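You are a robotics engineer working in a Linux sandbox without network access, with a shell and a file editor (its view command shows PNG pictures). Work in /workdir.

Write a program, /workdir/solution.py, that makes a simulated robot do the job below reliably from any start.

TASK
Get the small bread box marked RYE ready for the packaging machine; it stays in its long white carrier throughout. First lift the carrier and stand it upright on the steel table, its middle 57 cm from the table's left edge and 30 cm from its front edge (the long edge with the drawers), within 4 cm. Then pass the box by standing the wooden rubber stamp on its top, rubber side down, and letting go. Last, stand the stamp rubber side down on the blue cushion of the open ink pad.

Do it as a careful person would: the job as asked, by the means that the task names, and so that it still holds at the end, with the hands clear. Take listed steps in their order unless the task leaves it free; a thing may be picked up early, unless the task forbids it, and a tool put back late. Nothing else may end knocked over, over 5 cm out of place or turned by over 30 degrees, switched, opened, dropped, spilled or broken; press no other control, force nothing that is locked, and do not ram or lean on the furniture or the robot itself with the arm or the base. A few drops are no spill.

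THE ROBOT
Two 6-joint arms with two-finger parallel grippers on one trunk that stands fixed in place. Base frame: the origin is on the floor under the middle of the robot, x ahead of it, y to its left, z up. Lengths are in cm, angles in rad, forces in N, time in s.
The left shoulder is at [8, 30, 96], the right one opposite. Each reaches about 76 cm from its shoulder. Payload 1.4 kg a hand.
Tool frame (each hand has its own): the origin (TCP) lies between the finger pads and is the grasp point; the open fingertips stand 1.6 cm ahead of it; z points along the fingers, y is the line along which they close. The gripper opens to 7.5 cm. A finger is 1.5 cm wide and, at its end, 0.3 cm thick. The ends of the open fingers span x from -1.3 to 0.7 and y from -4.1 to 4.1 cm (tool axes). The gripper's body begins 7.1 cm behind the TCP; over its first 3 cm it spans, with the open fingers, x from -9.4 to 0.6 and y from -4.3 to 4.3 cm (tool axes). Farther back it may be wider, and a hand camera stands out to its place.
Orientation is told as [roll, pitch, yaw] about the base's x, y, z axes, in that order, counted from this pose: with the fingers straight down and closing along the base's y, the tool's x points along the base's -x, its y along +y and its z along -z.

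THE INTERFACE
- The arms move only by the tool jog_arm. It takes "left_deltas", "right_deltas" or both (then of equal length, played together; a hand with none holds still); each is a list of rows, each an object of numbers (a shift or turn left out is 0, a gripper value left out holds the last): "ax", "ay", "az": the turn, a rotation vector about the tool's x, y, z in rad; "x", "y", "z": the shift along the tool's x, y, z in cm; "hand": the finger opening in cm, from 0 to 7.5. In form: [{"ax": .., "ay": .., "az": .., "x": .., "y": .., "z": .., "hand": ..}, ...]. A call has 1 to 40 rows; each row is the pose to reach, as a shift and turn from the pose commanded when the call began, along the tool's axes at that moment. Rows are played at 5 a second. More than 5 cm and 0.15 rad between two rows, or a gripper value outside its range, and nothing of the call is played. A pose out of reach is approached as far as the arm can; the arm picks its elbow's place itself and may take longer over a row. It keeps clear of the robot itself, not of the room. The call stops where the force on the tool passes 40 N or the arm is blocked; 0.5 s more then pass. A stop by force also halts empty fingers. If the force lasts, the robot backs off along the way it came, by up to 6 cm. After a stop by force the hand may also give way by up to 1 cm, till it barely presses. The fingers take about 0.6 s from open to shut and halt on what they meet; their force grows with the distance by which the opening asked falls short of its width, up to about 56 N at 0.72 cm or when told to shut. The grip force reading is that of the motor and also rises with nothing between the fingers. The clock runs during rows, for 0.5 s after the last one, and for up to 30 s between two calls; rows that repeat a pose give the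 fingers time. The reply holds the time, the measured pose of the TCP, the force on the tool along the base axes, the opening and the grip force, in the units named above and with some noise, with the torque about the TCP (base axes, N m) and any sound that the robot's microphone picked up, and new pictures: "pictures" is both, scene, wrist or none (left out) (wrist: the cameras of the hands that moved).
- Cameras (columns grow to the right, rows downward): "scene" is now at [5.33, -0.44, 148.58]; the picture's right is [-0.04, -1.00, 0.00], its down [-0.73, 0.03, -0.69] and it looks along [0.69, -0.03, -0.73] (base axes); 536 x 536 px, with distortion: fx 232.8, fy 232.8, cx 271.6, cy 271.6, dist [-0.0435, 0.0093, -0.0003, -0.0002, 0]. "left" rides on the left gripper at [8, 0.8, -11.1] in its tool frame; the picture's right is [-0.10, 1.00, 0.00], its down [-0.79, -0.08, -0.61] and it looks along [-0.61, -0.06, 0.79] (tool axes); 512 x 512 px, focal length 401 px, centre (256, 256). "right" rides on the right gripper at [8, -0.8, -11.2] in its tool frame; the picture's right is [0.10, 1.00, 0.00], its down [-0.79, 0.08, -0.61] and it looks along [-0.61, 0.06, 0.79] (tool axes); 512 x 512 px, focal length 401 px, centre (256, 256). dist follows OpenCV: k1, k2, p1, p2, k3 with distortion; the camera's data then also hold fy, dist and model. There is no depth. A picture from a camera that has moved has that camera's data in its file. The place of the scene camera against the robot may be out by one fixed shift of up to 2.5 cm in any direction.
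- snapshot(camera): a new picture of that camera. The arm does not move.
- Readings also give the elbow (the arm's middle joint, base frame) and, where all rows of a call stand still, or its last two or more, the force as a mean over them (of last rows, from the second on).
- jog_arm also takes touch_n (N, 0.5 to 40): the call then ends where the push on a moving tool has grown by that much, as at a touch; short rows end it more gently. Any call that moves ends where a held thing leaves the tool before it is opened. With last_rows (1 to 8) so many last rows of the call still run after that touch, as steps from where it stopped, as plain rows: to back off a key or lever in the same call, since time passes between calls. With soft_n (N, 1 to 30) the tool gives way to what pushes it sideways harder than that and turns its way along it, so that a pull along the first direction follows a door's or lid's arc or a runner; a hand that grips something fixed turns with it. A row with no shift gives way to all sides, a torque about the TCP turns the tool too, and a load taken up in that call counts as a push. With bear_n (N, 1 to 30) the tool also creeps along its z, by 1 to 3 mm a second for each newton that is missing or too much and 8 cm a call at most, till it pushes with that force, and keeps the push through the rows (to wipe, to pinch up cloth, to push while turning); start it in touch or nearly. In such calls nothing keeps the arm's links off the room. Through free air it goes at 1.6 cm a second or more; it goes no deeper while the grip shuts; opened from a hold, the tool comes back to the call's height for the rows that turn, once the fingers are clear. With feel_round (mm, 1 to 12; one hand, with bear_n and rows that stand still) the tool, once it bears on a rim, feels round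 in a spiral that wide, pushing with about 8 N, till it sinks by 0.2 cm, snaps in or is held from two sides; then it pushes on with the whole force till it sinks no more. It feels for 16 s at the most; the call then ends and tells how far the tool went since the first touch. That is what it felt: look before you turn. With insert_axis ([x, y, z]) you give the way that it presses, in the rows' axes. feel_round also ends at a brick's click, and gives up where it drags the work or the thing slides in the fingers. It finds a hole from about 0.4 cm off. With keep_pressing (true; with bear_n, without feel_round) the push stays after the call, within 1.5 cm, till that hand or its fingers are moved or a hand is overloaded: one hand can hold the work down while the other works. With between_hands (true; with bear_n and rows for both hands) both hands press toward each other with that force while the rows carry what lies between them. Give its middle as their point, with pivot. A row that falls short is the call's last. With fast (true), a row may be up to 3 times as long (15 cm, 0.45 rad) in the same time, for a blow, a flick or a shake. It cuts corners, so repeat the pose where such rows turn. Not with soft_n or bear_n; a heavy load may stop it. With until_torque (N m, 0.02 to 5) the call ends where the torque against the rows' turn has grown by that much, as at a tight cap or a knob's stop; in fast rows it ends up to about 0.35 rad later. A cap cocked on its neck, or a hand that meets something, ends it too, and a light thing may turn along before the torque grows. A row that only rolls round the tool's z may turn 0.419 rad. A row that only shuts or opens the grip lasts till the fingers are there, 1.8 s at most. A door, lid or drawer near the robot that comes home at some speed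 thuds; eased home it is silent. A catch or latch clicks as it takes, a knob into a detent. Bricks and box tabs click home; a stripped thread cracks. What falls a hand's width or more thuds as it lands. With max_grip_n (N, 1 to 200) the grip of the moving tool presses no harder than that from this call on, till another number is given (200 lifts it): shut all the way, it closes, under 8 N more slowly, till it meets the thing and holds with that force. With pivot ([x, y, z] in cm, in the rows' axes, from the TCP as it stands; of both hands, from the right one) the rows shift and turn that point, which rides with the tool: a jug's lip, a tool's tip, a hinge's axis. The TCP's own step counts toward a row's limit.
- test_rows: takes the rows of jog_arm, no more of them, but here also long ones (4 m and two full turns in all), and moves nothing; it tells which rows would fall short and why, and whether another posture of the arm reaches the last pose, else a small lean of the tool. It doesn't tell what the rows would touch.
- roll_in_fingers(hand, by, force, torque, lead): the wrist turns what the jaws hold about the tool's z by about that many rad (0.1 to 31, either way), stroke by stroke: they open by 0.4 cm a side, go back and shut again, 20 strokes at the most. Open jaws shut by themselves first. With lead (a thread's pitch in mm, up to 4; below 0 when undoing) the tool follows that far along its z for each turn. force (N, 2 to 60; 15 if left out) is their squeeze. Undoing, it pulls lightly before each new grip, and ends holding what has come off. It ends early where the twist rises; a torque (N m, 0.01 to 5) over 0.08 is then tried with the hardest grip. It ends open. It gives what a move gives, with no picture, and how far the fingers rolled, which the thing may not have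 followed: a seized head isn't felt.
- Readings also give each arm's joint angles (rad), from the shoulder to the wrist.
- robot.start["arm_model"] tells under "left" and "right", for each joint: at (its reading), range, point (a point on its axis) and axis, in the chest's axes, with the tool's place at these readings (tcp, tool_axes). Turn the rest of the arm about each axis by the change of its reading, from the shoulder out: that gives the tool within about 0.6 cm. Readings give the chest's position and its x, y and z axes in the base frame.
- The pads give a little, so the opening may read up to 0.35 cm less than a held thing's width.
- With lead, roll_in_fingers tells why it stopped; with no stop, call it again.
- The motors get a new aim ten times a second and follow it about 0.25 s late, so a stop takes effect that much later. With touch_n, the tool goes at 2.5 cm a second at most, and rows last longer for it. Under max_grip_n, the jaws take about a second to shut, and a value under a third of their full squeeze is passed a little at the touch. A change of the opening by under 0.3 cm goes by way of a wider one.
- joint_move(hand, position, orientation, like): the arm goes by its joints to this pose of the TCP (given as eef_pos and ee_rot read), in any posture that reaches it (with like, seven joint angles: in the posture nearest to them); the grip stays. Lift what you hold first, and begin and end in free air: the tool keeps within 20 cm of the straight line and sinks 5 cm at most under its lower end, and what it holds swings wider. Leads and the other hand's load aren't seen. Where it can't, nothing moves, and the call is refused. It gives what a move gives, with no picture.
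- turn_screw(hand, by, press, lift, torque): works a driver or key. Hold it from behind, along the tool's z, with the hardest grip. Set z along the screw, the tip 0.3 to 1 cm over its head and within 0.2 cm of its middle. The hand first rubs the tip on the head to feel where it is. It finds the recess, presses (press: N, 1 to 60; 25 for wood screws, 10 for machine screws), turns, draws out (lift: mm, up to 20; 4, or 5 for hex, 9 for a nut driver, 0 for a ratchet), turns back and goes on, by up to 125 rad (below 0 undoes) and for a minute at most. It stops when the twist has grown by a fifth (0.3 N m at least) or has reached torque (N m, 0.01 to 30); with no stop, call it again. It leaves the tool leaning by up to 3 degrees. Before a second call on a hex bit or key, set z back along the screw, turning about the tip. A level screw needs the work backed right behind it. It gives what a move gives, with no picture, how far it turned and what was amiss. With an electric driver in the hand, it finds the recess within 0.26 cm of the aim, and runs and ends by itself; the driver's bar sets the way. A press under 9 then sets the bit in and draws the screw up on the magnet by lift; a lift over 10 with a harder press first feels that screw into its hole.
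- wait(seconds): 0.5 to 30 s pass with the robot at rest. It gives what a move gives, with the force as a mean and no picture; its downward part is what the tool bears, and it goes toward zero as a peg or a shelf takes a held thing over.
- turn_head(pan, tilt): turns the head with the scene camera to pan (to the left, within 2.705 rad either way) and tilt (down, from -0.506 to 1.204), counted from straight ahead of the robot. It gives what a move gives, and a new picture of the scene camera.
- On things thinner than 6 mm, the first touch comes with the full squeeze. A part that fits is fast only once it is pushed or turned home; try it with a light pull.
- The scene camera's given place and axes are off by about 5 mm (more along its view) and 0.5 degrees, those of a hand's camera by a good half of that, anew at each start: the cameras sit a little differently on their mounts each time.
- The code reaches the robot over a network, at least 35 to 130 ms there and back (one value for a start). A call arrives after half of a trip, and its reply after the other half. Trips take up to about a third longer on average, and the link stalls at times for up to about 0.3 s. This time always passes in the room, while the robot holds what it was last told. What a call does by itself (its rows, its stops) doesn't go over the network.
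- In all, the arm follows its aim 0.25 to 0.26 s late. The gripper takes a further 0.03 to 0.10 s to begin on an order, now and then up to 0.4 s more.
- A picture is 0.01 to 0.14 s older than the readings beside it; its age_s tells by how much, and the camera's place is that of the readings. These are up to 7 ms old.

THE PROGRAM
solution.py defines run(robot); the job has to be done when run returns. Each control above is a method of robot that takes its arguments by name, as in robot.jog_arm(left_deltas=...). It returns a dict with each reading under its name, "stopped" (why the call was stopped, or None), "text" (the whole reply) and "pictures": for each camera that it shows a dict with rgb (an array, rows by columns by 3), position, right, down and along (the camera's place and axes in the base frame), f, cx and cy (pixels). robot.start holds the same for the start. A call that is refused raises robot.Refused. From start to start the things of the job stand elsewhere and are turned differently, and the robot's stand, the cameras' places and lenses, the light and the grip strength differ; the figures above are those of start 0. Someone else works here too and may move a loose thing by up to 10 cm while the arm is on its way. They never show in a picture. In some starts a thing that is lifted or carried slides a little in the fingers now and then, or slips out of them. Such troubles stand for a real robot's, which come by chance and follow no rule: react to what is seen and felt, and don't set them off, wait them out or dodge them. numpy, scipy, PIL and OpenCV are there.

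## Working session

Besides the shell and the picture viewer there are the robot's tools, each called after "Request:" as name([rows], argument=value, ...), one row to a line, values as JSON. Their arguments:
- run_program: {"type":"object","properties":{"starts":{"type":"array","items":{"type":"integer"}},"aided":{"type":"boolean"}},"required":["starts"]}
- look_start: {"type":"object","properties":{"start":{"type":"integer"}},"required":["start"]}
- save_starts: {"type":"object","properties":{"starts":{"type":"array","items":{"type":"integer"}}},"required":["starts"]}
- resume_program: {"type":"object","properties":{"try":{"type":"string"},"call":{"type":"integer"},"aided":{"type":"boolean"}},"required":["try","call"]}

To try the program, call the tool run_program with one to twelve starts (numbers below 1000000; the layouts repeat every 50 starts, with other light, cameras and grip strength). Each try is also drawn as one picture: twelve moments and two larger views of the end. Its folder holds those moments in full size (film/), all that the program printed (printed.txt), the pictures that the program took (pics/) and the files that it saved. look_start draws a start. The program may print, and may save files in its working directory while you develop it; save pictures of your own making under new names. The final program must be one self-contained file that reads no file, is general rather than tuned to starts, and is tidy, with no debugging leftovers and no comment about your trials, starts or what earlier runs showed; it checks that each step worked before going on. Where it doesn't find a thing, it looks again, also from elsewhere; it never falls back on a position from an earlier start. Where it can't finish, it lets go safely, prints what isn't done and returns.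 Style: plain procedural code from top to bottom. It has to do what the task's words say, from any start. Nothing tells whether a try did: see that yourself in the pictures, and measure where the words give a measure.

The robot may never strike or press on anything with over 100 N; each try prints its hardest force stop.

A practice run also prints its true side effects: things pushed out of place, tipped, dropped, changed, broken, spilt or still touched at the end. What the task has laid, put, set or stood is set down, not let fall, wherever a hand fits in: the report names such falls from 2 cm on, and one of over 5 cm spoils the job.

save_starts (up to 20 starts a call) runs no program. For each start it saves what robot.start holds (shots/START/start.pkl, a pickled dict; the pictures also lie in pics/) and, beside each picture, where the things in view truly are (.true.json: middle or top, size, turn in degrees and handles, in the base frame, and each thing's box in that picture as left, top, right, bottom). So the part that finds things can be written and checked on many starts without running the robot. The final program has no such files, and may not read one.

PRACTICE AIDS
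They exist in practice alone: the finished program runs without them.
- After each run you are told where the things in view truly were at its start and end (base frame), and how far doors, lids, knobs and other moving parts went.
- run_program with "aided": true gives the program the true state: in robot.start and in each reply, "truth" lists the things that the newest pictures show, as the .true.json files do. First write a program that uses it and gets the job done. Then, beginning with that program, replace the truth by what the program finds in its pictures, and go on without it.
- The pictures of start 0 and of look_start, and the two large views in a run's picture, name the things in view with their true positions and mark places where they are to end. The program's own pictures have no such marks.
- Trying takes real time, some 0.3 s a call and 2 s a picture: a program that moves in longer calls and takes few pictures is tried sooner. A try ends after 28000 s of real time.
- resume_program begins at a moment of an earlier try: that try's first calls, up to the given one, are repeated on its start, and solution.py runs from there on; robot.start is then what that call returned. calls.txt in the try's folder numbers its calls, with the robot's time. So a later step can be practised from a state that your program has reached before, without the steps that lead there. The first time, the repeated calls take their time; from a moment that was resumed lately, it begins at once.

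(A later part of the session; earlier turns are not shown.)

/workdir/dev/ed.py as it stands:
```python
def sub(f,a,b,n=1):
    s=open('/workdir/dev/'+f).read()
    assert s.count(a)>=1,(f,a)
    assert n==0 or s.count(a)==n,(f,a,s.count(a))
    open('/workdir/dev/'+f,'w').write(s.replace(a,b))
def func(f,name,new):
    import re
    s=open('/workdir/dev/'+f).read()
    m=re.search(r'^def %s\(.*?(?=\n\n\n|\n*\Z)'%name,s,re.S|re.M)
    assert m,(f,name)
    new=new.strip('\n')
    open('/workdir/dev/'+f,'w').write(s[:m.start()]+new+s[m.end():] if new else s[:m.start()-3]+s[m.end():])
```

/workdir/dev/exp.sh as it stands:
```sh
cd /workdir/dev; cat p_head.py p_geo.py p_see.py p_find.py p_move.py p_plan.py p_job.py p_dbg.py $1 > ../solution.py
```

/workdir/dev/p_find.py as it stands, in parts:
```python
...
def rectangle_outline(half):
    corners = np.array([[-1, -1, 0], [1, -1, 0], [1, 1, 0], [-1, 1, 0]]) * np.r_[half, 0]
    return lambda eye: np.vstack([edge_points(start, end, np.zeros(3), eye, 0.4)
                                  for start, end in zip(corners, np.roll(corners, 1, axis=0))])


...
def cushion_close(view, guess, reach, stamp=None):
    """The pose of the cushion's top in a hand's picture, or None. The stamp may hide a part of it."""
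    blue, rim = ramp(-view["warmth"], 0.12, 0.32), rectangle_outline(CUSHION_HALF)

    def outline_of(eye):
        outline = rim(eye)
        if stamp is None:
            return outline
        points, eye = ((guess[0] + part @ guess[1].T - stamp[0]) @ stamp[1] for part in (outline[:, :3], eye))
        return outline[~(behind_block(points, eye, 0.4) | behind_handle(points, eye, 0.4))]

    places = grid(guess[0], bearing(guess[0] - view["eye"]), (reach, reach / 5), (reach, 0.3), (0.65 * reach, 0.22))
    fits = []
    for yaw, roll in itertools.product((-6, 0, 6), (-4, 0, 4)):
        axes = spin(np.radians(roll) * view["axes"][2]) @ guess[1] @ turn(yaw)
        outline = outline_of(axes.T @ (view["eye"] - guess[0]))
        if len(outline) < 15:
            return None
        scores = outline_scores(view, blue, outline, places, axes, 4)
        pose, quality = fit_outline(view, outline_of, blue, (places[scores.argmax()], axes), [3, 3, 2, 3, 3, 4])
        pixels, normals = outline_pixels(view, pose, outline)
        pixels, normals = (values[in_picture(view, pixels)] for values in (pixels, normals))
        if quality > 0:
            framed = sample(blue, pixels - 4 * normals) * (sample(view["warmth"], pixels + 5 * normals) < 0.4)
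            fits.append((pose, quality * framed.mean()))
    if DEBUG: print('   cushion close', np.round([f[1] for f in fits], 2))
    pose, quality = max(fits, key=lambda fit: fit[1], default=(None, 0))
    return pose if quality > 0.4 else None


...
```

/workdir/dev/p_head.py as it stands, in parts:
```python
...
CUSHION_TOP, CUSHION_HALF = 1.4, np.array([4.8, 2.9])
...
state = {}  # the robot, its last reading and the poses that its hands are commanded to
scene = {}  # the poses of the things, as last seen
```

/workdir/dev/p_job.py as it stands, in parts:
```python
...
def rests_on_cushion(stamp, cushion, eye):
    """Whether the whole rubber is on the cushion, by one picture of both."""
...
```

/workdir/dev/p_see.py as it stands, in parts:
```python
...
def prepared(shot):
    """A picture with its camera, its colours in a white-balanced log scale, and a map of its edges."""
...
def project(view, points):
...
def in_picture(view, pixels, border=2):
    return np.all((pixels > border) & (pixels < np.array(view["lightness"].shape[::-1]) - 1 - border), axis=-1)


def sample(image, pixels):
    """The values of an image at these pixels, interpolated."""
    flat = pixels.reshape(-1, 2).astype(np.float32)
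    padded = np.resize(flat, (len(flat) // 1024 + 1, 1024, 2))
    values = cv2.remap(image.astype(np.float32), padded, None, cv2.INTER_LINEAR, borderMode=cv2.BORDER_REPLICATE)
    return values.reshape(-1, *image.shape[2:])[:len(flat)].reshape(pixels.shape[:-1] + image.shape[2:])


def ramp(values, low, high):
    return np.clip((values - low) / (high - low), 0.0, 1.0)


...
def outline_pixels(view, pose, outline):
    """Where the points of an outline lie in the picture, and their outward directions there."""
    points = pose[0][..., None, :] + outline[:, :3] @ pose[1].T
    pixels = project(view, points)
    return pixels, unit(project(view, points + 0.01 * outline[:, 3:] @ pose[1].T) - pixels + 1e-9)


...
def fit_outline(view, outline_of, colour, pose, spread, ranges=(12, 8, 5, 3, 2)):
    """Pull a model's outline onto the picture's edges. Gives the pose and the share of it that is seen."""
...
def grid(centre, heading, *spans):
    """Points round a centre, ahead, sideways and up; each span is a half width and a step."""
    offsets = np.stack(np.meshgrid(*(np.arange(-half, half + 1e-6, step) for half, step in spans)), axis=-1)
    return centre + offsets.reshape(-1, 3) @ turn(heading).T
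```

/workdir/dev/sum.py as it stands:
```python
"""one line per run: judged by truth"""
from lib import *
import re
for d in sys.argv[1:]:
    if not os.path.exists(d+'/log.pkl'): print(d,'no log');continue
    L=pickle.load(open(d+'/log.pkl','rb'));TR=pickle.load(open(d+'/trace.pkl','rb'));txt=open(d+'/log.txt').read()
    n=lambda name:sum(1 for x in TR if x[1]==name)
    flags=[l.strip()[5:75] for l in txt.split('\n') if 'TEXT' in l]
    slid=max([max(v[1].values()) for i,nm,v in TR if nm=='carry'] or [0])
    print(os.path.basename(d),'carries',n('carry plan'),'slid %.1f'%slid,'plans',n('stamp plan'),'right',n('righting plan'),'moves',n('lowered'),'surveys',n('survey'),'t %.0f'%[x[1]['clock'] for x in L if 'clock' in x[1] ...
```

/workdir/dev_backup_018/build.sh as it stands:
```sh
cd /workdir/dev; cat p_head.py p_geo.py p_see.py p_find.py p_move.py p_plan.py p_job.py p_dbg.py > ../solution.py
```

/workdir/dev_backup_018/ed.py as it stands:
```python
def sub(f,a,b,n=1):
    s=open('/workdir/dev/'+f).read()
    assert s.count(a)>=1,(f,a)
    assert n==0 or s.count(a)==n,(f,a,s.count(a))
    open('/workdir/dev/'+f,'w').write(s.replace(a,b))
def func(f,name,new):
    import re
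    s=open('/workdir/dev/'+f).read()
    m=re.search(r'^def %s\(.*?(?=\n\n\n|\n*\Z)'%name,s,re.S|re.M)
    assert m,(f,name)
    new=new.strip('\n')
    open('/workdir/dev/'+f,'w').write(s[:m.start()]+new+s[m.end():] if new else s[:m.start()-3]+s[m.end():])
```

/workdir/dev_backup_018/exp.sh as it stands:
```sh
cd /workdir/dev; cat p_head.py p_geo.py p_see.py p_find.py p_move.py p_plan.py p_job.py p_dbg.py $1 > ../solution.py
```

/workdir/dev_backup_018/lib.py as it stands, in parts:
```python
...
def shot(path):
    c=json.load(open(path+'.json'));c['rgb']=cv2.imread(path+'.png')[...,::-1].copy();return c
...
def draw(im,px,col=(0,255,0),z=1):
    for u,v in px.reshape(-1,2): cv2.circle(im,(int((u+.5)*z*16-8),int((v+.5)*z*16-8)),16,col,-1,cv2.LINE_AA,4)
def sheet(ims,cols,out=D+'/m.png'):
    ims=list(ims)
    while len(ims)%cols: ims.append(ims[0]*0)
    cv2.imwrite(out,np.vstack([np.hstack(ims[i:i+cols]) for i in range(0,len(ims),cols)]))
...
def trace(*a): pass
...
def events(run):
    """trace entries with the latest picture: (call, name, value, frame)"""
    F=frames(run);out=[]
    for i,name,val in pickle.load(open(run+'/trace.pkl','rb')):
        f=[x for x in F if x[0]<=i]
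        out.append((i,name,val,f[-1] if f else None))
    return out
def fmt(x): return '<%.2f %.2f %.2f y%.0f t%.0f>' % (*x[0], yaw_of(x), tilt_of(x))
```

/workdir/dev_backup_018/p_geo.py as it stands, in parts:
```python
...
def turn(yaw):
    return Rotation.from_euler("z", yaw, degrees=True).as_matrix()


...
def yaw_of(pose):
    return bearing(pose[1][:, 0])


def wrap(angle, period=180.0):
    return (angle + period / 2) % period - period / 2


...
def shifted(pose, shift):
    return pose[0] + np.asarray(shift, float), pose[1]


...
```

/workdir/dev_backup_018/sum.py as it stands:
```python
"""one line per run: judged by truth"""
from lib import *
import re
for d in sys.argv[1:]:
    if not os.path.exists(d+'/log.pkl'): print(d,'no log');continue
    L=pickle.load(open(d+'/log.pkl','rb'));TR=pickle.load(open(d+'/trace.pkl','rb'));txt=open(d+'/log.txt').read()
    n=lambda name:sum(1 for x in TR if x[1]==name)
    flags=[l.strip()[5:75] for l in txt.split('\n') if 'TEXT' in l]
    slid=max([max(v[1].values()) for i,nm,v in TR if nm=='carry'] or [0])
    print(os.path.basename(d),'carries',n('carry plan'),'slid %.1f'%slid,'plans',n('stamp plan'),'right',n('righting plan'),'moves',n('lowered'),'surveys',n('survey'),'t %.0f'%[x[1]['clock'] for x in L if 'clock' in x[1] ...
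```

```bash
cd /workdir/dev; cat > x3.py <<'E'

RNG = [None]; DONE = set()
def _shift(name):
    if RNG[0] is None: RNG[0] = np.random.default_rng(int(state['robot'].start['pictures']['scene']['rgb'].sum()))
    a = RNG[0].uniform(0, 360); s = turn(a)[:, 0] * RNG[0].uniform(6, 10)
    trace('FAKE ' + name, s); DONE.add(name); return s
_cbh, _ss, _st, _gk, _ps = carrier_by_hands, sight_stamp, sight_target, grip_knob, put_stamp
def carrier_by_hands():
    if 'A' not in DONE:
        s = _shift('A')
        for k in ('carrier', 'lid'): scene[k] = shifted(scene[k], s)
    return _cbh()
def sight_stamp(hand, axes):
    if 'B' not in DONE: scene['stamp'] = shifted(scene['stamp'], _shift('B'))
    return _ss(hand, axes)
def grip_knob(hand, stamp, axes):
    if 'D' not in DONE and scene['stamp'][0][2] < 88:
        s = _shift('D'); s[0] = -abs(s[0])
        stamp = shifted(stamp, s); scene['stamp'] = shifted(scene['stamp'], s)
    return _gk(hand, stamp, axes)
def sight_target(hand, kind, foot, axes):
    if kind == 'cushion' and 'C' not in DONE:
        s = _shift('C'); scene['cushion'] = shifted(scene['cushion'], s); foot += s
    return _st(hand, kind, foot, axes)
def put_stamp(hand, held, foot, axes, kind, yaw):
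    if kind == 'cushion' and 'E' not in DONE:
        s = _shift('E'); s[0] = -abs(s[0]); scene['cushion'] = shifted(scene['cushion'], s); foot = foot + s
    return _ps(hand, held, foot, axes, kind, yaw)
E
bash exp.sh x3.py
```

```text
(no output)
```

Request:
run_program(starts=[102,103,104,106,107,108], aided=true)

```text
start 102: the program ran to its end; ended at 240 s after 137 calls; force stops 0; side effects: none; picture: runs/026_start102/film.png
truly, at the start (base frame, cm): walled loaf carrier middle [51.0, -15.1, 92.9], turned 0.0 degrees; buffer table top [80.0, -29.0, 86.0], turned -90.0 degrees; rubber stamp middle [43.5, 13.5, 89.9], turned -169.0 degrees; small rye bread box middle [51.5, -15.0, 92.0], turned -90.0 degrees; ink pad top [62.8, 23.0, 87.4], turned 41.0 degrees; ink pad middle [60.4, 25.7, 86.8], turned 41.0 degrees; tool drawer middle [57.5, 6.0, 74.3], slid to 0.0 (shut 0.0, open 36.0); small white bread box middle [78.5, 26.0, 91.5], turned -92.0 degrees
truly, at the end (base frame, cm): walled loaf carrier middle [70.5, -15.0, 92.9], turned 0.0 degrees; buffer table top [80.0, -29.0, 86.0], turned -90.0 degrees; rubber stamp middle [62.0, 22.7, 91.3], turned -142.0 degrees; small rye bread box middle [71.0, -14.9, 92.0], turned -90.0 degrees; ink pad top [62.8, 23.0, 87.4], turned 41.0 degrees
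truly, parts that move: tool drawer slides from 0 (shut) to 360 (open) mm: 0 at the start, 0 to 0 on the way, 0 at the end; supply drawer slides from 0 (shut) to 360 (open) mm: 0 at the start, 0 to 0 on the way, 0 at the end; feed pusher slides from 0 (shut) to 1280 (open) mm: 0 at the start, 0 to 0 on the way, 0 at the end
Done.

start 103: the program ran to its end; ended at 255 s after 146 calls; force stops 0; side effects: none; picture: runs/026_start103/film.png
truly, at the start (base frame, cm): walled loaf carrier middle [44.6, -10.1, 92.9], turned 0.0 degrees; buffer table top [75.0, -24.0, 86.0], turned -90.0 degrees; rubber stamp middle [40.4, 27.9, 89.9], turned 102.0 degrees; small rye bread box middle [45.1, -10.0, 92.0], turned -90.0 degrees; ink pad top [60.2, 29.2, 87.4], turned 96.0 degrees; supply drawer middle [52.5, -59.0, 74.3], slid to 0.0 (shut 0.0, open 36.0); ink pad middle [56.6, 28.8, 86.8], turned 96.0 degrees; tool drawer middle [52.5, 11.0, 74.3], slid to 0.0 (shut 0.0, open 36.0); bread block middle [75.0, -45.0, 91.9]; small white bread box middle [72.1, 31.0, 91.5], turned -92.0 degrees; writing pad middle [75.0, -65.0, 86.4], turned -94.0 degrees
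truly, at the end (base frame, cm): walled loaf carrier middle [65.8, -10.3, 92.9], turned 2.0 degrees; buffer table top [75.0, -24.0, 86.0], turned -90.0 degrees; rubber stamp middle [58.8, 29.9, 91.3], turned 95.0 degrees; small rye bread box middle [66.3, -10.2, 92.0], turned -88.0 degrees; ink pad top [60.2, 29.2, 87.4], turned 96.0 degrees; ink pad middle [56.6, 28.8, 86.8], turned 96.0 degrees; supply drawer middle [52.5, -59.0, 74.3], slid to 0.0 (shut 0.0, open 36.0)
truly, parts that move: supply drawer slides from 0 (shut) to 360 (open) mm: 0 at the start, 0 to 0 on the way, 0 at the end; tool drawer slides from 0 (shut) to 360 (open) mm: 0 at the start, 0 to 0 on the way, 0 at the end; feed pusher slides from 0 (shut) to 1280 (open) mm: 0 at the start, 0 to 0 on the way, 0 at the end; tunnel guard lid turns from 0 (shut) to 195 (open) degrees: -0 at the start, -0 to -0 on the way, -0 at the end
Done.

start 104: the program ran to its end; ended at 344 s after 177 calls; force stops 0; side effects: none; picture: runs/026_start104/film.png
truly, at the start (base frame, cm): walled loaf carrier middle [49.5, -4.2, 92.9], turned 0.0 degrees; buffer table top [75.0, -24.0, 86.0], turned -90.0 degrees; rubber stamp middle [40.5, 27.9, 89.9], turned 60.0 degrees; small rye bread box middle [50.0, -4.1, 92.0], turned -90.0 degrees; ink pad top [71.1, 22.8, 87.4], turned 179.0 degrees; tool drawer middle [52.5, 11.0, 74.3], slid to 0.0 (shut 0.0, open 36.0); supply drawer middle [52.5, -59.0, 74.3], slid to 0.0 (shut 0.0, open 36.0); bread block middle [75.0, -45.0, 91.9]; ink pad middle [71.0, 19.2, 86.8], turned 179.0 degrees
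truly, at the end (base frame, cm): walled loaf carrier middle [65.8, -10.2, 92.9], turned 0.0 degrees; buffer table top [75.0, -24.0, 86.0], turned -90.0 degrees; rubber stamp middle [69.5, 23.5, 91.3], turned -2.0 degrees; small rye bread box middle [66.4, -10.4, 92.0], turned -90.0 degrees; ink pad top [71.1, 22.8, 87.4], turned 179.0 degrees
truly, parts that move: tool drawer slides from 0 (shut) to 360 (open) mm: 0 at the start, 0 to 0 on the way, 0 at the end; supply drawer slides from 0 (shut) to 360 (open) mm: 0 at the start, 0 to 0 on the way, 0 at the end; feed pusher slides from 0 (shut) to 1280 (open) mm: 0 at the start, 0 to 0 on the way, 0 at the end
Done.

start 106: the program ran to its end; ended at 331 s after 178 calls; force stops 0; side effects: none; picture: runs/026_start106/film.png
truly, at the start (base frame, cm): walled loaf carrier middle [49.5, 1.3, 92.9], turned 0.0 degrees; buffer table top [75.0, -19.0, 86.0], turned -90.0 degrees; rubber stamp middle [40.4, 36.4, 89.9], turned 103.0 degrees; small rye bread box middle [50.0, 1.4, 92.0], turned -90.0 degrees; tool drawer middle [52.5, 16.0, 74.3], slid to 0.0 (shut 0.0, open 36.0); supply drawer middle [52.5, -54.0, 74.3], slid to 0.0 (shut 0.0, open 36.0); ink pad middle [58.9, 38.7, 86.8], turned 91.0 degrees; bread block middle [75.0, -40.0, 91.9]
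truly, at the end (base frame, cm): walled loaf carrier middle [65.8, -4.9, 92.9], turned 0.0 degrees; buffer table top [75.0, -19.0, 86.0], turned -90.0 degrees; rubber stamp middle [62.2, 38.8, 91.3], turned 90.0 degrees; small rye bread box middle [66.3, -4.8, 92.0], turned -90.0 degrees; ink pad top [62.5, 38.7, 87.4], turned 91.0 degrees; ink pad middle [58.9, 38.7, 86.8], turned 91.0 degrees; supply drawer middle [52.5, -54.0, 74.3], slid to 0.0 (shut 0.0, open 36.0)
truly, parts that move: tool drawer slides from 0 (shut) to 360 (open) mm: 0 at the start, 0 to 0 on the way, 0 at the end; supply drawer slides from 0 (shut) to 360 (open) mm: 0 at the start, 0 to 0 on the way, 0 at the end; feed pusher slides from 0 (shut) to 1280 (open) mm: 0 at the start, 0 to 0 on the way, 0 at the end; tunnel guard lid turns from 0 (shut) to 195 (open) degrees: -0 at the start, -0 to -0 on the way, -0 at the end
Done.

start 107: the program ran to its end; ended at 530 s after 272 calls; force stops 0; side effects: none; picture: runs/026_start107/film.png
truly, at the start (base frame, cm): walled loaf carrier middle [44.4, -15.1, 92.9], turned 0.0 degrees; buffer table top [75.0, -29.0, 86.0], turned -90.0 degrees; rubber stamp middle [40.3, 20.8, 89.9], turned -175.0 degrees; small rye bread box middle [44.9, -15.0, 92.0], turned -90.0 degrees; ink pad top [58.1, 22.2, 87.4], turned 174.0 degrees; ink pad middle [57.7, 18.6, 86.8], turned 174.0 degrees; supply drawer middle [52.5, -64.0, 74.3], slid to 0.0 (shut 0.0, open 36.0); tool drawer middle [52.5, 6.0, 74.3], slid to 0.0 (shut 0.0, open 36.0); small white bread box middle [71.9, 26.0, 91.5], turned -92.0 degrees; bread block middle [75.0, -50.0, 91.9]
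truly, at the end (base frame, cm): walled loaf carrier middle [65.9, -15.8, 92.9], turned 0.0 degrees; buffer table top [75.0, -29.0, 86.0], turned -90.0 degrees; rubber stamp middle [56.9, 22.6, 91.3], turned 174.0 degrees; small rye bread box middle [66.4, -15.6, 92.0], turned -90.0 degrees; ink pad top [58.6, 22.2, 87.4], turned 175.0 degrees
truly, parts that move: supply drawer slides from 0 (shut) to 360 (open) mm: 0 at the start, 0 to 0 on the way, 0 at the end; tool drawer slides from 0 (shut) to 360 (open) mm: 0 at the start, 0 to 0 on the way, 0 at the end; feed pusher slides from 0 (shut) to 1280 (open) mm: 0 at the start, 0 to 0 on the way, 0 at the end
Done.

start 108: the program ran to its end; ended at 297 s after 161 calls; force stops 0; side effects: none; picture: runs/026_start108/film.png
truly, at the start (base frame, cm): walled loaf carrier middle [49.5, -5.4, 92.9], turned 0.0 degrees; buffer table top [75.0, -29.0, 86.0], turned -90.0 degrees; rubber stamp middle [39.4, 24.2, 89.9], turned 49.0 degrees; small rye bread box middle [50.0, -5.3, 92.0], turned -90.0 degrees; ink pad top [56.2, 32.3, 87.4], turned -85.0 degrees; ink pad middle [59.8, 32.6, 86.8], turned -85.0 degrees; tool drawer middle [52.5, 6.0, 74.3], slid to 0.0 (shut 0.0, open 36.0); small white bread box middle [77.0, 35.7, 91.5], turned -92.0 degrees; supply drawer middle [52.5, -64.0, 74.3], slid to 0.0 (shut 0.0, open 36.0)
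truly, at the end (base frame, cm): walled loaf carrier middle [65.7, -14.6, 92.9], turned 0.0 degrees; buffer table top [75.0, -29.0, 86.0], turned -90.0 degrees; rubber stamp middle [56.1, 32.7, 91.3], turned 94.0 degrees; small rye bread box middle [66.2, -14.5, 92.0], turned -90.0 degrees; ink pad top [56.2, 32.3, 87.4], turned -85.0 degrees; ink pad middle [59.8, 32.6, 86.8], turned -85.0 degrees
truly, parts that move: tool drawer slides from 0 (shut) to 360 (open) mm: 0 at the start, 0 to 0 on the way, 0 at the end; supply drawer slides from 0 (shut) to 360 (open) mm: 0 at the start, 0 to 0 on the way, 0 at the end; feed pusher slides from 0 (shut) to 1280 (open) mm: 0 at the start, 0 to 0 on the way, 0 at the end; tunnel guard lid turns from 0 (shut) to 195 (open) degrees: -0 at the start, -0 to -0 on the way, -0 at the end
Done.
```

```bash
cd /workdir/dev; python3 sum.py ../runs/026_*; grep -v '^#\|white bread\|bread block\|walled' ../runs/026_start107/log.txt | sed -n '/FAKE B/,$p' | cut -c1-170 | awk '/= rubber/{r=$0; next} {if(r!=""){print r; r=""}; print}' | head -150
```

```text
026_start102 carries 1 slid 0.0 plans 5 right 0 moves 3 surveys 6 t 240 [] 
026_start103 carries 1 slid 0.0 plans 5 right 0 moves 3 surveys 6 t 255 [] 
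026_start104 carries 2 slid 0.0 plans 6 right 0 moves 4 surveys 8 t 344 [] 
026_start106 carries 2 slid 0.0 plans 7 right 0 moves 3 surveys 9 t 331 [] 
026_start107 carries 1 slid 0.0 plans 9 right 0 moves 7 surveys 12 t 530 [] 
026_start108 carries 1 slid 0.0 plans 7 right 0 moves 3 surveys 8 t 296 [] 
>> FAKE B [6.78, 4.45, 0.0]
>> stamp first (<41.1 19.8 85.1 y7 t2>, 0.90)
>> survey {carrier: <65.7 -16.9 86.0 y-0 t0>, lid: <66.4 -16.1 97.5 y-4 t0>, cushion: <58.1 21.7 87.4 y174 t0>, boxes: (<73.0 25.8 86.0 y-3 t0>, <75.7 -51.6 86.0 y-7 t0>)
>> stamp plan (right, lid, [65.06, -16.45, 97.5], 30, 70, 10, 12.84)
>> lid close <65.7 -16.2 83.8 y0 t3>
>> stamp first (<40.8 20.5 84.6 y6 t3>, 0.92)
>> FAKE D [-2.02, -5.69, 0.0]
>> stamp near (<41.0 20.9 84.7 y-174 t2>, 0.94)
>> stamp near (<41.1 20.8 85.3 y-175 t2>, 0.88)
>> stamp near (<41.1 20.7 85.3 y-175 t2>, 0.89)
      = rubber stamp [40.1, 20.6, 91.8] y-175.0 t1
>> stamp held (<41.0 20.4 87.3 y-175 t3>, 0.86)
      = rubber stamp [64.8, -15.1, 103.7] y125.0 t2
>> stamp held (<65.6 -15.4 98.6 y125 t3>, 0.84)
>> target now (<66.5 -16.4 97.5 y-1 t0>, <66.4 -16.1 97.5 y-4 t0>)
      = rubber stamp [65.3, -15.1, 101.5] y125.0 t3
>> lowered None
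      = rubber stamp [65.4, -15.0, 101.4] y125.0 t0
>> stamp put (<66.1 -15.2 95.8 y125 t2>, 0.90)
>> survey {carrier: <65.8 -16.9 86.0 y-1 t0>, lid: <66.3 -16.1 97.5 y-5 t0>, cushion: <58.1 21.7 87.4 y173 t0>, boxes: (<73.2 25.9 86.0 y-3 t0>, <75.7 -51.6 86.0 y-7 t0>)
>> stamp plan (right, table, [47.59, -5.64, 86.0], 30, 10, 30, 7.62)
>> stamp first (<65.8 -15.3 95.3 y125 t3>, 0.87)
>> stamp near (<66.2 -15.3 96.0 y124 t2>, 0.88)
>> stamp near (<66.3 -15.4 96.2 y124 t1>, 0.88)
      = rubber stamp [65.1, -14.9, 103.9] y125.0 t1
>> stamp held (<66.0 -15.3 98.8 y125 t2>, 0.81)
      = rubber stamp [46.8, -5.7, 93.2] y144.0 t1
>> stamp held (<47.8 -5.8 88.0 y144 t2>, 0.79)
      = rubber stamp [47.2, -5.1, 90.0] y145.0 t2
>> lowered None
      = rubber stamp [47.2, -5.0, 89.9] y144.0 t0
>> stamp put (<48.1 -5.2 84.3 y144 t1>, 0.91)
>> stamp plan (left, cushion, [58.08, 21.69, 87.4], 35, -40, -10, 3.10)
>> FAKE C [7.44, -1.94, 0.0]
>> cushion close <67.1 18.3 86.6 y169 t4>
>> stamp first (<46.6 -7.7 89.0 y141 t8>, 0.74)
>> stamp near (<46.7 -7.0 88.3 y142 t5>, 0.78)
>> stamp near (<46.9 -7.0 88.0 y143 t7>, 0.81)
>> stamp near (<47.0 -6.9 88.0 y143 t7>, 0.81)
      = rubber stamp [46.8, -5.0, 91.3] y144.0 t3
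>> stamp held (<46.5 -6.5 89.4 y144 t6>, 0.72)
>> FAKE E [-4.28, 5.31, 0.0]
      = rubber stamp [62.3, 24.2, 92.3] y169.0 t1
>> stamp held (<62.8 24.2 90.2 y169 t7>, 0.73)
>> target now (<57.9 21.4 87.4 y169 t0>, <61.2 25.1 87.4 y173 t0>)
      = rubber stamp [60.0, 21.1, 91.3] y170.0 t2
>> lowered None
      = rubber stamp [60.0, 21.1, 91.3] y171.0 t0
>> stamp put (<61.9 20.1 90.0 y169 t4>, 0.76)
>> on cushion ([-9.14, -0.87, 0.81], 3.77, 2.03, [7.32, -0.44])
>> stamp put (<61.2 20.1 90.0 y168 t4>, 0.77)
>> on cushion ([-5.31, 0.76, -0.09], -1.24, -0.22, [3.41, -0.67])
>> survey {carrier: <65.8 -16.9 86.0 y-1 t0>, lid: <66.4 -16.1 97.5 y-5 t0>, cushion: <54.7 20.4 87.4 y81 t0>, boxes: (<74.8 26.5 86.0 y-10 t0>, <75.6 -51.6 86.0 y-7 t0>)
>> stamp plan (left, cushion, [54.73, 20.42, 87.4], 35, 30, -50, 5.61)
>> cushion close <59.3 17.7 87.7 y86 t7>
>> stamp first (<61.3 19.4 88.1 y173 t7>, 0.75)
>> stamp near (<60.7 20.4 88.4 y-11 t7>, 0.78)
>> stamp near (<61.0 20.9 88.4 y-9 t7>, 0.77)
      = rubber stamp [60.0, 20.9, 93.0] y171.0 t1
>> stamp held (<61.6 21.0 90.0 y-14 t7>, 0.73)
      = rubber stamp [58.1, 19.0, 92.9] y91.0 t8
>> stamp held (<57.8 18.7 90.8 y-89 t6>, 0.79)
      = rubber stamp [58.1, 19.0, 92.8] y91.0 t8
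>> target now (None, <54.7 20.4 87.4 y81 t0>)
      = rubber stamp [59.9, 17.9, 91.6] y85.0 t5
>> lowered None
      = rubber stamp [59.6, 16.3, 91.0] y82.0 t18
>> stamp put (<59.9 17.3 89.7 y172 t13>, 0.76)
>> on cushion ([-5.29, -4.72, 0.34], 83.11, 0.86, [2.22, 4.86])
>> stamp put (<60.9 16.6 89.7 y-98 t12>, 0.79)
>> on cushion ([-5.24, -5.39, 1.64], 177.56, 4.10, [3.39, 4.01])
>> survey {carrier: <65.7 -16.9 86.0 y-0 t0>, lid: <66.4 -16.1 97.5 y-5 t0>, cushion: <58.1 21.9 87.4 y1 t0>, boxes: (<75.0 26.4 86.0 y-6 t0>, <75.8 -51.7 86.0 y-7 t0>)}
>> stamp plan (left, cushion, [58.07, 21.88, 87.4], 35, 30, -50, 5.35)
>> cushion close <57.1 23.3 89.8 y-7 t5>
>> stamp first (<61.1 15.7 87.8 y80 t12>, 0.74)
>> survey {carrier: <65.7 -16.9 86.0 y-0 t0>, lid: <66.4 -16.2 97.5 y-3 t0>, cushion: <57.9 22.0 87.4 y0 t0>, boxes: (<75.0 26.4 86.0 y-6 t0>, <75.8 -51.7 86.0 y-6 t0>)}
>> stamp plan (left, cushion, [57.92, 22.01, 87.4], 35, -60, 30, 6.31)
>> cushion close <57.3 20.6 88.7 y-5 t5>
>> stamp first (<60.9 16.2 89.2 y74 t11>, 0.74)
>> stamp near (<60.3 16.3 89.3 y78 t14>, 0.74)
>> stamp near (<60.1 16.5 89.0 y79 t13>, 0.77)
>> stamp near (<59.9 17.3 89.1 y80 t15>, 0.87)
      = rubber stamp [59.4, 16.3, 93.9] y80.0 t18
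>> stamp held (<60.0 17.1 92.0 y80 t16>, 0.81)
      = rubber stamp [57.2, 21.1, 95.0] y176.0 t14
>> stamp held (<57.0 20.9 92.3 y173 t7>, 0.74)
>> target now (None, <57.9 22.0 87.4 y0 t0>)
      = rubber stamp [58.1, 21.0, 91.8] y177.0 t11
>> lowered None
      = rubber stamp [58.3, 21.1, 91.3] y175.0 t0
>> stamp put (<58.8 19.6 88.1 y175 t7>, 0.81)
>> on cushion ([1.41, -1.09, 0.18], 172.97, 0.44, [-0.35, -0.07])
>> stamp put (<59.5 19.3 87.6 y-1 t7>, 0.74)
>> on cushion ([1.25, -0.05, -0.6], 6.23, -1.51, [-0.52, -1.14])
>> survey {carrier: <65.7 -16.9 86.0 y-0 t0>, lid: <66.4 -16.3 97.5 y-3 t0>, boxes: (<74.9 26.4 86.0 y-6 t0>, <75.7 -51.6 86.0 y-7 t0>)}
>> stamp plan (left, cushion, [57.92, 22.01, 87.4], 35, -10, -10, 3.18)
>> cushion close <60.4 21.9 87.7 y-5 t7>
>> stamp first (<59.6 19.7 90.1 y171 t6>, 0.75)
>> stamp near (<59.1 20.2 89.5 y172 t5>, 0.77)
>> stamp near (<59.2 20.4 89.1 y174 t5>, 0.77)
      = rubber stamp [57.8, 20.9, 92.3] y176.0 t2
>> stamp held (<58.8 20.0 89.9 y173 t2>, 0.72)
      = rubber stamp [59.9, 22.5, 94.4] y177.0 t1
>> stamp held (<61.0 22.0 92.0 y174 t3>, 0.74)
>> target now (<57.8 21.4 87.4 y173 t0>, <57.9 22.0 87.4 y0 t0>)
      = rubber stamp [60.9, 22.5, 91.3] y177.0 t1
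      = ink padT [58.6, 22.2, 87.4] y175.0 tNone
>> lowered None
      = rubber stamp [60.9, 22.5, 91.4] y177.0 t1
      = ink padT [58.7, 22.2, 87.4] y175.0 tNone
      = rubber stamp [60.9, 22.5, 91.3] y177.0 t0
>> stamp put (<62.8 21.4 89.6 y-7 t4>, 0.72)
>> on cushion ([3.45, 0.21, -0.45], -0.40, -1.13, [1.55, -1.27])
>> stamp put (<62.3 21.3 89.9 y-7 t5>, 0.72)
>> on cushion ([3.46, 0.18, -0.65], -0.35, -1.63, [1.56, -1.31])
>> survey {carrier: <65.8 -16.9 86.0 y-0 t0>, lid: <66.4 -16.2 97.5 y-4 t0>, cushion: <57.9 21.6 87.4 y-3 t0>, boxes: (<74.6 26.3 86.0 y-6 t0>, <75.7 -51.6 86.0 y-7 t0>)}
>> stamp plan (left, cushion, [57.86, 21.56, 87.4], 35, -10, -10, 3.40)
>> cushion close <57.3 22.0 90.0 y-7 t5>
>> stamp first (<61.6 21.4 90.3 y173 t6>, 0.70)
>> stamp near (<62.6 21.7 89.1 y175 t4>, 0.75)
>> stamp near (<62.1 22.2 88.9 y175 t2>, 0.72)
>> stamp near (<61.8 22.3 89.2 y176 t6>, 0.72)
      = rubber stamp [60.6, 22.3, 93.7] y177.0 t1
>> stamp held (<61.8 21.7 91.3 y174 t4>, 0.73)
      = rubber stamp [55.7, 22.9, 94.5] y177.0 t1
>> stamp held (<56.7 22.5 92.2 y176 t5>, 0.77)
      = rubber stamp [55.7, 22.9, 94.4] y177.0 t1
>> target now (<58.5 20.7 87.4 y166 t0>, <57.9 21.6 87.4 y-3 t0>)
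      = rubber stamp [56.2, 22.7, 91.4] y174.0 t1
      = ink padT [58.6, 22.2, 87.4] y175.0 tNone
      = rubber stamp [56.8, 22.6, 91.4] y174.0 t3
>> lowered None
      = rubber stamp [56.9, 22.6, 91.3] y174.0 t0
>> stamp put (<56.9 22.1 90.1 y171 t4>, 0.80)
>> on cushion ([-1.01, 0.11, -0.23], 177.92, -0.59, [-0.85, -1.29])
>> survey {carrier: <65.8 -16.9 86.0 y-1 t0>, lid: <66.4 -16.2 97.5 y-3 t0>, boxes: (<74.9 26.3 86.0 y-4 t0>, <75.7 -51.6 86.0 y-7 t0>)}
```

```bash
cd /workdir/dev; grep -B1 'cushion close\|stamp put' ../runs/026_start107/log.txt | grep snapshot; ls ../runs/026_start107/pics | wc -l; ls ../runs/026_start107/pics | head -8; cat show.py | head -40; cat lib.py; cat t_cush.py
```

```text
#85 snapshot ['right']
#108 snapshot ['right']
#111 snapshot ['left']
#135 snapshot ['left']
#137 snapshot ['left']
#143 snapshot ['left']
#164 snapshot ['left']
#166 snapshot ['left']
#170 snapshot ['left']
#176 snapshot ['left']
#203 snapshot ['left']
#205 snapshot ['left']
#212 snapshot ['left']
#236 snapshot ['left']
#238 snapshot ['left']
#242 snapshot ['left']
#270 snapshot ['left']
214
000_left.json
000_left.png
000_right.json
000_right.png
000_scene.json
000_scene.png
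007_scene.json
007_scene.png
"""show.py run name [name..] : fitted stamp outlines at trace events (full picture)"""
from lib import *
run=sys.argv[1];want=set(map(int,sys.argv[2:]));ims=[]
for i,name,val,f in events(run):
    if i in want and name.startswith('stamp') and name!='stamp plan':
        s=shot(f[2]);v=prepared(s);p=val[0];im=s['rgb'][...,::-1].copy()
        draw(im,outline_pixels(v,p,stamp_outline(p[1].T@(v['eye']-p[0])))[0]);im=im[::-1,::-1].copy()
        cv2.putText(im,'#%d %s %.2f'%(i,name,val[1]),(3,15),0,.5,(0,255,255),1);ims.append(cv2.resize(im,(400,400),interpolation=cv2.INTER_AREA))
sheet(ims,3)
import os,glob,json,pickle,time,sys
D=os.path.dirname(os.path.abspath(__file__))
for _f in ('p_head','p_geo','p_see','p_find','p_move','p_plan','p_job'):
    if os.path.exists(D+'/'+_f+'.py'): exec(compile(open(D+'/'+_f+'.py').read(),_f+'.py','exec'))
def shot(path):
    c=json.load(open(path+'.json'));c['rgb']=cv2.imread(path+'.png')[...,::-1].copy();return c
def frames(run):
    """(index, camera, path, reading, truth dict so far)"""
    L=pickle.load(open(run+'/log.pkl','rb'));files=sorted(glob.glob(run+'/pics/*.png'))
    groups={}
    for f in files: groups.setdefault(os.path.basename(f)[:3],[]).append(f[:-4])
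    keys=sorted(groups);k=0;T={};last=None;out=[]
    for i,(name,r,pics,aim) in enumerate(L):
        if 'left_eef_pos' in r: last=r
        now={t['name']+('T' if 'top' in t else ''):t for t in r.get('truth',[])}
        T=dict(T,**now)
        if pics:
            g=groups[keys[k]];k+=1
            for cam in pics:
                p=[f for f in g if f.endswith(cam)]
                if p: out.append((i,cam,p[0],last,T,now))
    return out
def draw(im,px,col=(0,255,0),z=1):
    for u,v in px.reshape(-1,2): cv2.circle(im,(int((u+.5)*z*16-8),int((v+.5)*z*16-8)),16,col,-1,cv2.LINE_AA,4)
def sheet(ims,cols,out=D+'/m.png'):
    ims=list(ims)
    while len(ims)%cols: ims.append(ims[0]*0)
    cv2.imwrite(out,np.vstack([np.hstack(ims[i:i+cols]) for i in range(0,len(ims),cols)]))
def crop(s,px,size=300,label='',flip=True,pad=1.25,more=()):
    c=(px.max(0)+px.min(0))/2;h=max((px.max(0)-px.min(0)).max()*pad/2,12);z=size/(2*h);sg=-1 if flip else 1
    M=np.array([[sg*z,0,size/2-sg*z*c[0]],[0,sg*z,size/2-sg*z*c[1]]])
    im=cv2.warpAffine(s['rgb'][...,::-1].copy(),M,(size,size),flags=cv2.INTER_CUBIC)
    draw(im,px@M[:,:2].T+M[:,2])
    for m in more: draw(im,m@M[:,:2].T+M[:,2],(255,0,255))
    for i,l in enumerate(label.split('\n')): cv2.putText(im,l,(3,13+14*i),0,.42,(0,0,0),3); cv2.putText(im,l,(3,13+14*i),0,.42,(0,255,255),1)
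    return im
DEBUG=int(os.environ.get('DEBUG',0))
def trace(*a): pass
def rundir(n): return sorted(glob.glob('/workdir/runs/%03d_*'%int(n)))[0] if str(n).isdigit() else n
def events(run):
    """trace entries with the latest picture: (call, name, value, frame)"""
    F=frames(run);out=[]
    for i,name,val in pickle.load(open(run+'/trace.pkl','rb')):
        f=[x for x in F if x[0]<=i]
        out.append((i,name,val,f[-1] if f else None))
    return out
def fmt(x): return '<%.2f %.2f %.2f y%.0f t%.0f>' % (*x[0], yaw_of(x), tilt_of(x))
from lib import *
ims=[]
for run in sys.argv[1:]:
    for i,cam,p,r,T,now in frames(run):
        if cam=='scene' or 'ink padT' not in T: continue
        t=T['ink padT'];g=(np.array(t['top']),turn(t['yaw']))
        s=shot(p);v=prepared(s)
        if np.linalg.norm(g[0]-v['eye'])>34 or not in_picture(v,project(v,g[0]),20) or (g[0]-v['eye'])@v['axes'][2]<5: continue
        t0=time.time();pose=cushion_close(v,g)
        if pose is None: print(p[-25:],'NONE'); pose=g
        else: print(p[-25:],'w%.1f'%r[cam+'_gripper_width'],(pose[0]-g[0]).round(2),'yaw %.0f tilt %.1f t %.1f'%(wrap(yaw_of(pose)-t['yaw']),tilt_of(pose),time.time()-t0))
        ims.append(crop(s,outline_pixels(v,pose,rectangle_outline(CUSHION_HALF)(pose[1].T@(v['eye']-pose[0])))[0],300,p[-25:]))
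sheet(ims[:30],5)
```

```bash
cd /workdir/dev; cat > t_cshow.py <<'E'
from lib import *
ims=[]
for run in sys.argv[1:]:
  for i,name,val,f in events(run):
    if name=='cushion close' or name=='on cushion':
        s=shot(f[2]);v=prepared(s);im=s['rgb'][...,::-1].copy()
        if name=='cushion close' and val is not None:
            draw(im,outline_pixels(v,val,rectangle_outline(CUSHION_HALF)(val[1].T@(v['eye']-val[0])))[0])
        im=im[::-1,::-1].copy();cv2.putText(im,'#%d %s'%(i,name),(3,22),0,.8,(0,255,255),2);ims.append(cv2.resize(im,(360,360),interpolation=cv2.INTER_AREA))
sheet(ims[:16],4)
E
python3 t_cshow.py ../runs/026_start107
```

```text
(no output)
```

View /workdir/dev/m.png

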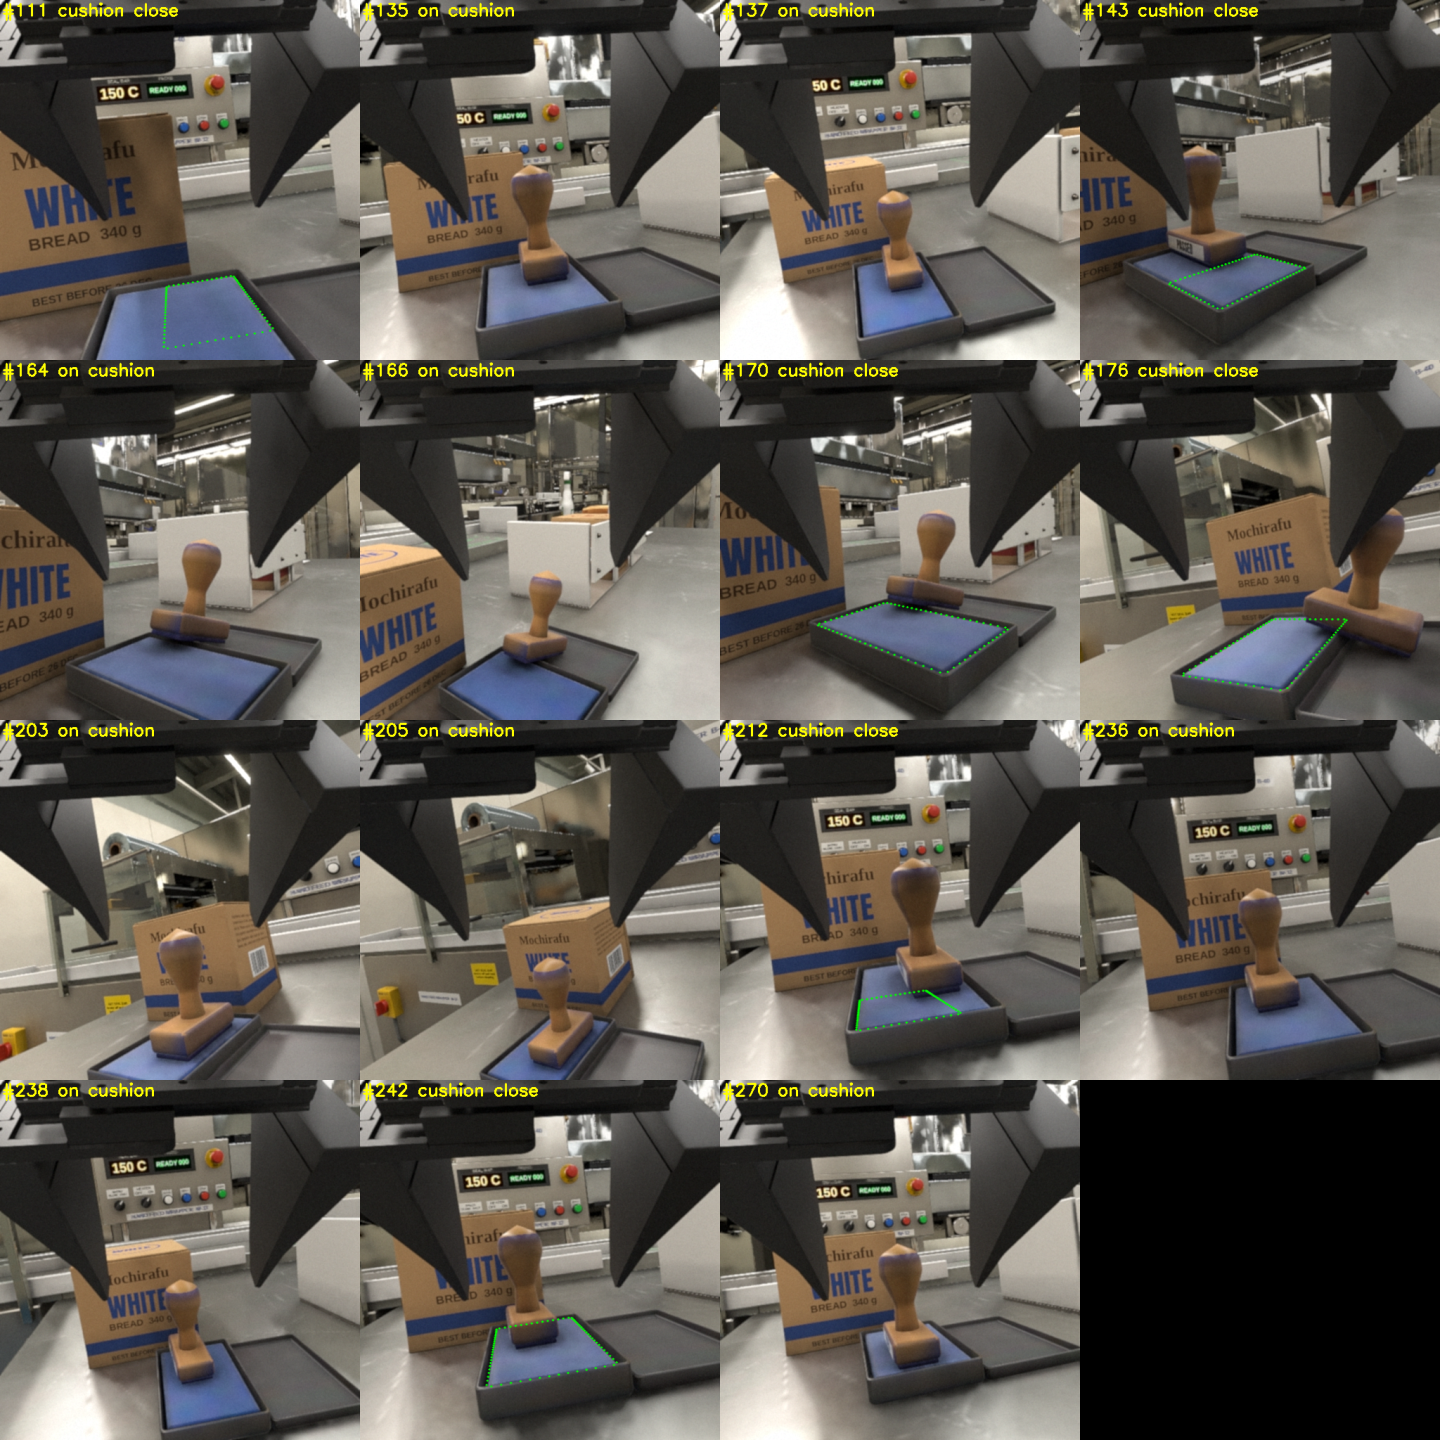

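```bash
cd /workdir/dev; cat > t_leak.py <<'E'
from lib import *
rows=[]
for run in sys.argv[1:]:
  try: ev=events(run)
  except Exception: continue
  for i,name,val,f in ev:
    if name=='cushion close' and val is not None:
        v=prepared(shot(f[2]));blue=ramp(-v['warmth'],.12,.32)
        px,n=outline_pixels(v,val,rectangle_outline(CUSHION_HALF)(val[1].T@(v['eye']-val[0])))
        ok=in_picture(v,px,6);px,n=px[ok],n[ok]
        same=np.linalg.norm(sample(v['tones'],px-5*n)-sample(v['tones'],px+5*n),axis=1)
        bl=sample(blue,px-4*n)
        t=f[4].get('ink padT')
        rows.append((((same<0.15)*bl).mean(),((same<0.25)*bl).mean(),(sample(blue,px+5*n)>.5).mean(),ok.mean(),run[-12:],i,(val[0]-t['top']).round(1) if t else None))
rows.sort(key=lambda r:-r[1])
for r in rows[:14]: print(np.round(r[:4],2),*r[4:])
print(len(rows))
E
python3 t_leak.py ../runs/02[0-6]_* ../runs/01[789]_*
```

```text
[0.47 0.49 0.5  1.  ] 026_start107 111 [ 9.  -3.9 -0.8]
[0.21 0.24 0.45 1.  ] 026_start107 212 [ 2.3 -0.3  0.3]
[0.03 0.07 0.26 1.  ] 026_start107 143 [ 1.2 -4.5  0.3]
[0.01 0.01 0.   1.  ] /025_start75 70 [-1.   0.2  1.4]
[0.   0.01 0.01 1.  ] 026_start107 170 [-1.   1.1  2.4]
[0.   0.01 0.18 1.  ] /018_start19 212 [-0.3  0.1  0.9]
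[0.   0.01 0.   1.  ] /021_start72 113 [-0.9 -0.   0.4]
[0.01 0.01 0.   1.  ] /025_start66 69 [-1.2  0.2  1.5]
[0.   0.01 0.   1.  ] /017_start21 96 [-0.4 -0.2  1.3]
[0.   0.01 0.03 1.  ] /021_start65 89 [-1.1  0.1 -0.5]
[0. 0. 0. 1.] 025_start101 89 [-0.6  0.3  0.4]
[0. 0. 0. 1.] 026_start104 142 [-1.6  0.6  1.6]
[0. 0. 0. 1.] 026_start104 148 [-1.7  0.7  1.6]
[0. 0. 0. 1.] /021_start69 92 [-0.6  0.8  0.6]
62
```

```bash
cd /workdir/dev; cp -r /workdir/dev /workdir/dev_backup_026; python3 - <<'E'
from ed import *
sub('p_find.py','''        if quality > 0:
            framed = sample(blue, pixels - 4 * normals) * (sample(view["warmth"], pixels + 5 * normals) < 0.4)
            fits.append((pose, quality * framed.mean()))
''','''        inner, outer = pixels - 4.5 * normals, pixels + 5 * normals
        unframed = np.linalg.norm(sample(view["tones"], inner) - sample(view["tones"], outer), axis=1) < 0.25
        if quality > 0 and (sample(blue, inner) * unframed).mean() < 0.05:
            fits.append((pose, quality * (sample(blue, inner) * (sample(view["warmth"], outer) < 0.4)).mean()))
''')
E
cat > t_onc2.py <<'E'
from lib import *
from multiprocessing import Pool
def one(run):
  out=[]
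  try: ev=events(run)
  except Exception: return out
  cu=None
  for i,name,val,f in ev:
    if name=='survey' and 'cushion' in val: cu=val['cushion']
    if name=='stamp plan': kind=val[1]
    if name=='cushion close':
        v=prepared(shot(f[2]));new=cushion_close(v,cu,4.5);last=val
        if (new is None)!=(val is None) or (new and np.linalg.norm(new[0]-val[0])>.3): out.append('%s %d close %s -> %s'%(run[-12:],i,val and fmt(val),new and fmt(new)))
    if name=='stamp put' and kind=='cushion' and val[1]>.5 and last:
        v=prepared(shot(f[2]));c=cushion_close(v,(last[0],cu[1]),2.5,val[0])
        ok=c and rests_on_cushion(val[0],c,v['eye'])
        T=f[4];st,pd=T['rubber stamp'],T['ink padT'];rel=(np.array(st['centre'])-pd['top'])@turn(pd['yaw'])
        out.append('ok' if ok and abs(rel[0])<1.9 and abs(rel[1])<1.5 else '%s %d check %s true %s'%(run[-12:],i,ok,rel.round(1)))
  return out
r=sum(Pool(8).map(one,sys.argv[1:]),[]);print(r.count('ok'),'ok');print('\n'.join(x for x in r if x!='ok'))
E
nproc; OMP_NUM_THREADS=1 python3 t_onc2.py ../runs/02[0-6]_* ../runs/01[789]_*
```

```text
2
54 ok
025_start119 115 check False true [ 0.2 -1.3  3.9]
026_start102 104 close None -> <64.13 22.99 86.45 y44 t5>
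026_start102 106 close None -> <62.70 23.11 87.02 y40 t3>
026_start104 136 check False true [8.3 6.1 3. ]
026_start104 138 check False true [8.3 6.1 3. ]
026_start106 144 close None -> <62.06 39.88 88.24 y88 t3>
026_start107 111 close <67.08 18.33 86.57 y169 t4> -> <57.20 22.02 89.31 y172 t6>
026_start107 135 check False true [-2.   0.9  3.9]
026_start107 137 check None true [-2.   0.9  3.9]
026_start107 143 close <59.32 17.74 87.66 y86 t7> -> None
026_start107 164 check None true [-2.1  5.7  3.6]
026_start107 166 check None true [-2.1  5.7  3.6]
026_start107 205 check None true [-0.3  1.1  3.9]
026_start107 212 close <60.43 21.94 87.70 y-5 t7> -> <56.81 21.94 89.99 y-8 t5>
026_start107 236 check False true [-2.2 -0.5  3.9]
026_start107 238 check False true [-2.2 -0.5  3.9]
/017_start23 92 check True true [ 0.2 -1.6  3.9]
```

```bash
cd /workdir/dev; cat > t_cfar.py <<'E'
from lib import *
from multiprocessing import Pool
def merit(view,pose):
    blue = ramp(-view["warmth"], 0.2, 0.55)
    pose,q=fit_outline(view, rectangle_outline(CUSHION_HALF), blue, pose,[3, 3, 0.01, 0.01, 0.01, 10], (2,))
    inside = grid(pose[0], yaw_of(pose), (4, 1), (2, 1), (0, 1))
    return q,sample(blue, project(view, inside)).mean()
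def one(run):
  out=[]
  try: ev=events(run)
  except Exception: return out
  for i,name,val,f in ev:
    c=val.get('cushion') if name=='survey' else val[0] if name=='target now' and val[0] and val[0][0][2]<90 else None
    if c is None or f[1]!='scene' or 'ink padT' not in f[4]: continue
    v=prepared(shot(f[2]));t=f[4]['ink padT']
    # the head shift is unknown here: search its height
    best=max((merit(v,(c[0]+np.array(s),c[1])) for s in [(0,0,0)]),key=lambda m:m[0]*m[1])
    out.append((round(float(np.linalg.norm(c[0][:2]-t['top'][:2])),1),round(abs(wrap(yaw_of(c)-t['yaw']))),name,run[-12:],i))
  return out
r=sum(Pool(2).map(one,sys.argv[1:]),[]);print(len(r))
for x in sorted(r,key=lambda x:-x[0]-x[1]/5)[:14]: print(x)
E
OMP_NUM_THREADS=1 python3 t_cfar.py ../runs/02[0-6]_* ../runs/01[789]_*
```

```text
319
(3.8, 87, 'survey', '026_start107', 141)
(2.1, 82, 'survey', '/020_start60', 6)
(1.7, 14, 'target now', '/020_start57', 110)
(2.4, 10, 'target now', '026_start103', 134)
(3.9, 2, 'survey', '026_start104', 19)
(1.2, 13, 'target now', '026_start104', 165)
(1.0, 13, 'target now', '/020_start54', 108)
(2.2, 7, 'survey', '/021_start72', 6)
(1.5, 9, 'target now', '026_start107', 259)
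(1.0, 10, 'target now', '/021_start68', 121)
(2.3, 3, 'survey', '/017_start18', 6)
(0.8, 9, 'target now', '/020_start60', 100)
(1.4, 6, 'target now', '/018_start50', 105)
(1.2, 6, 'target now', '/021_start63', 80)
```

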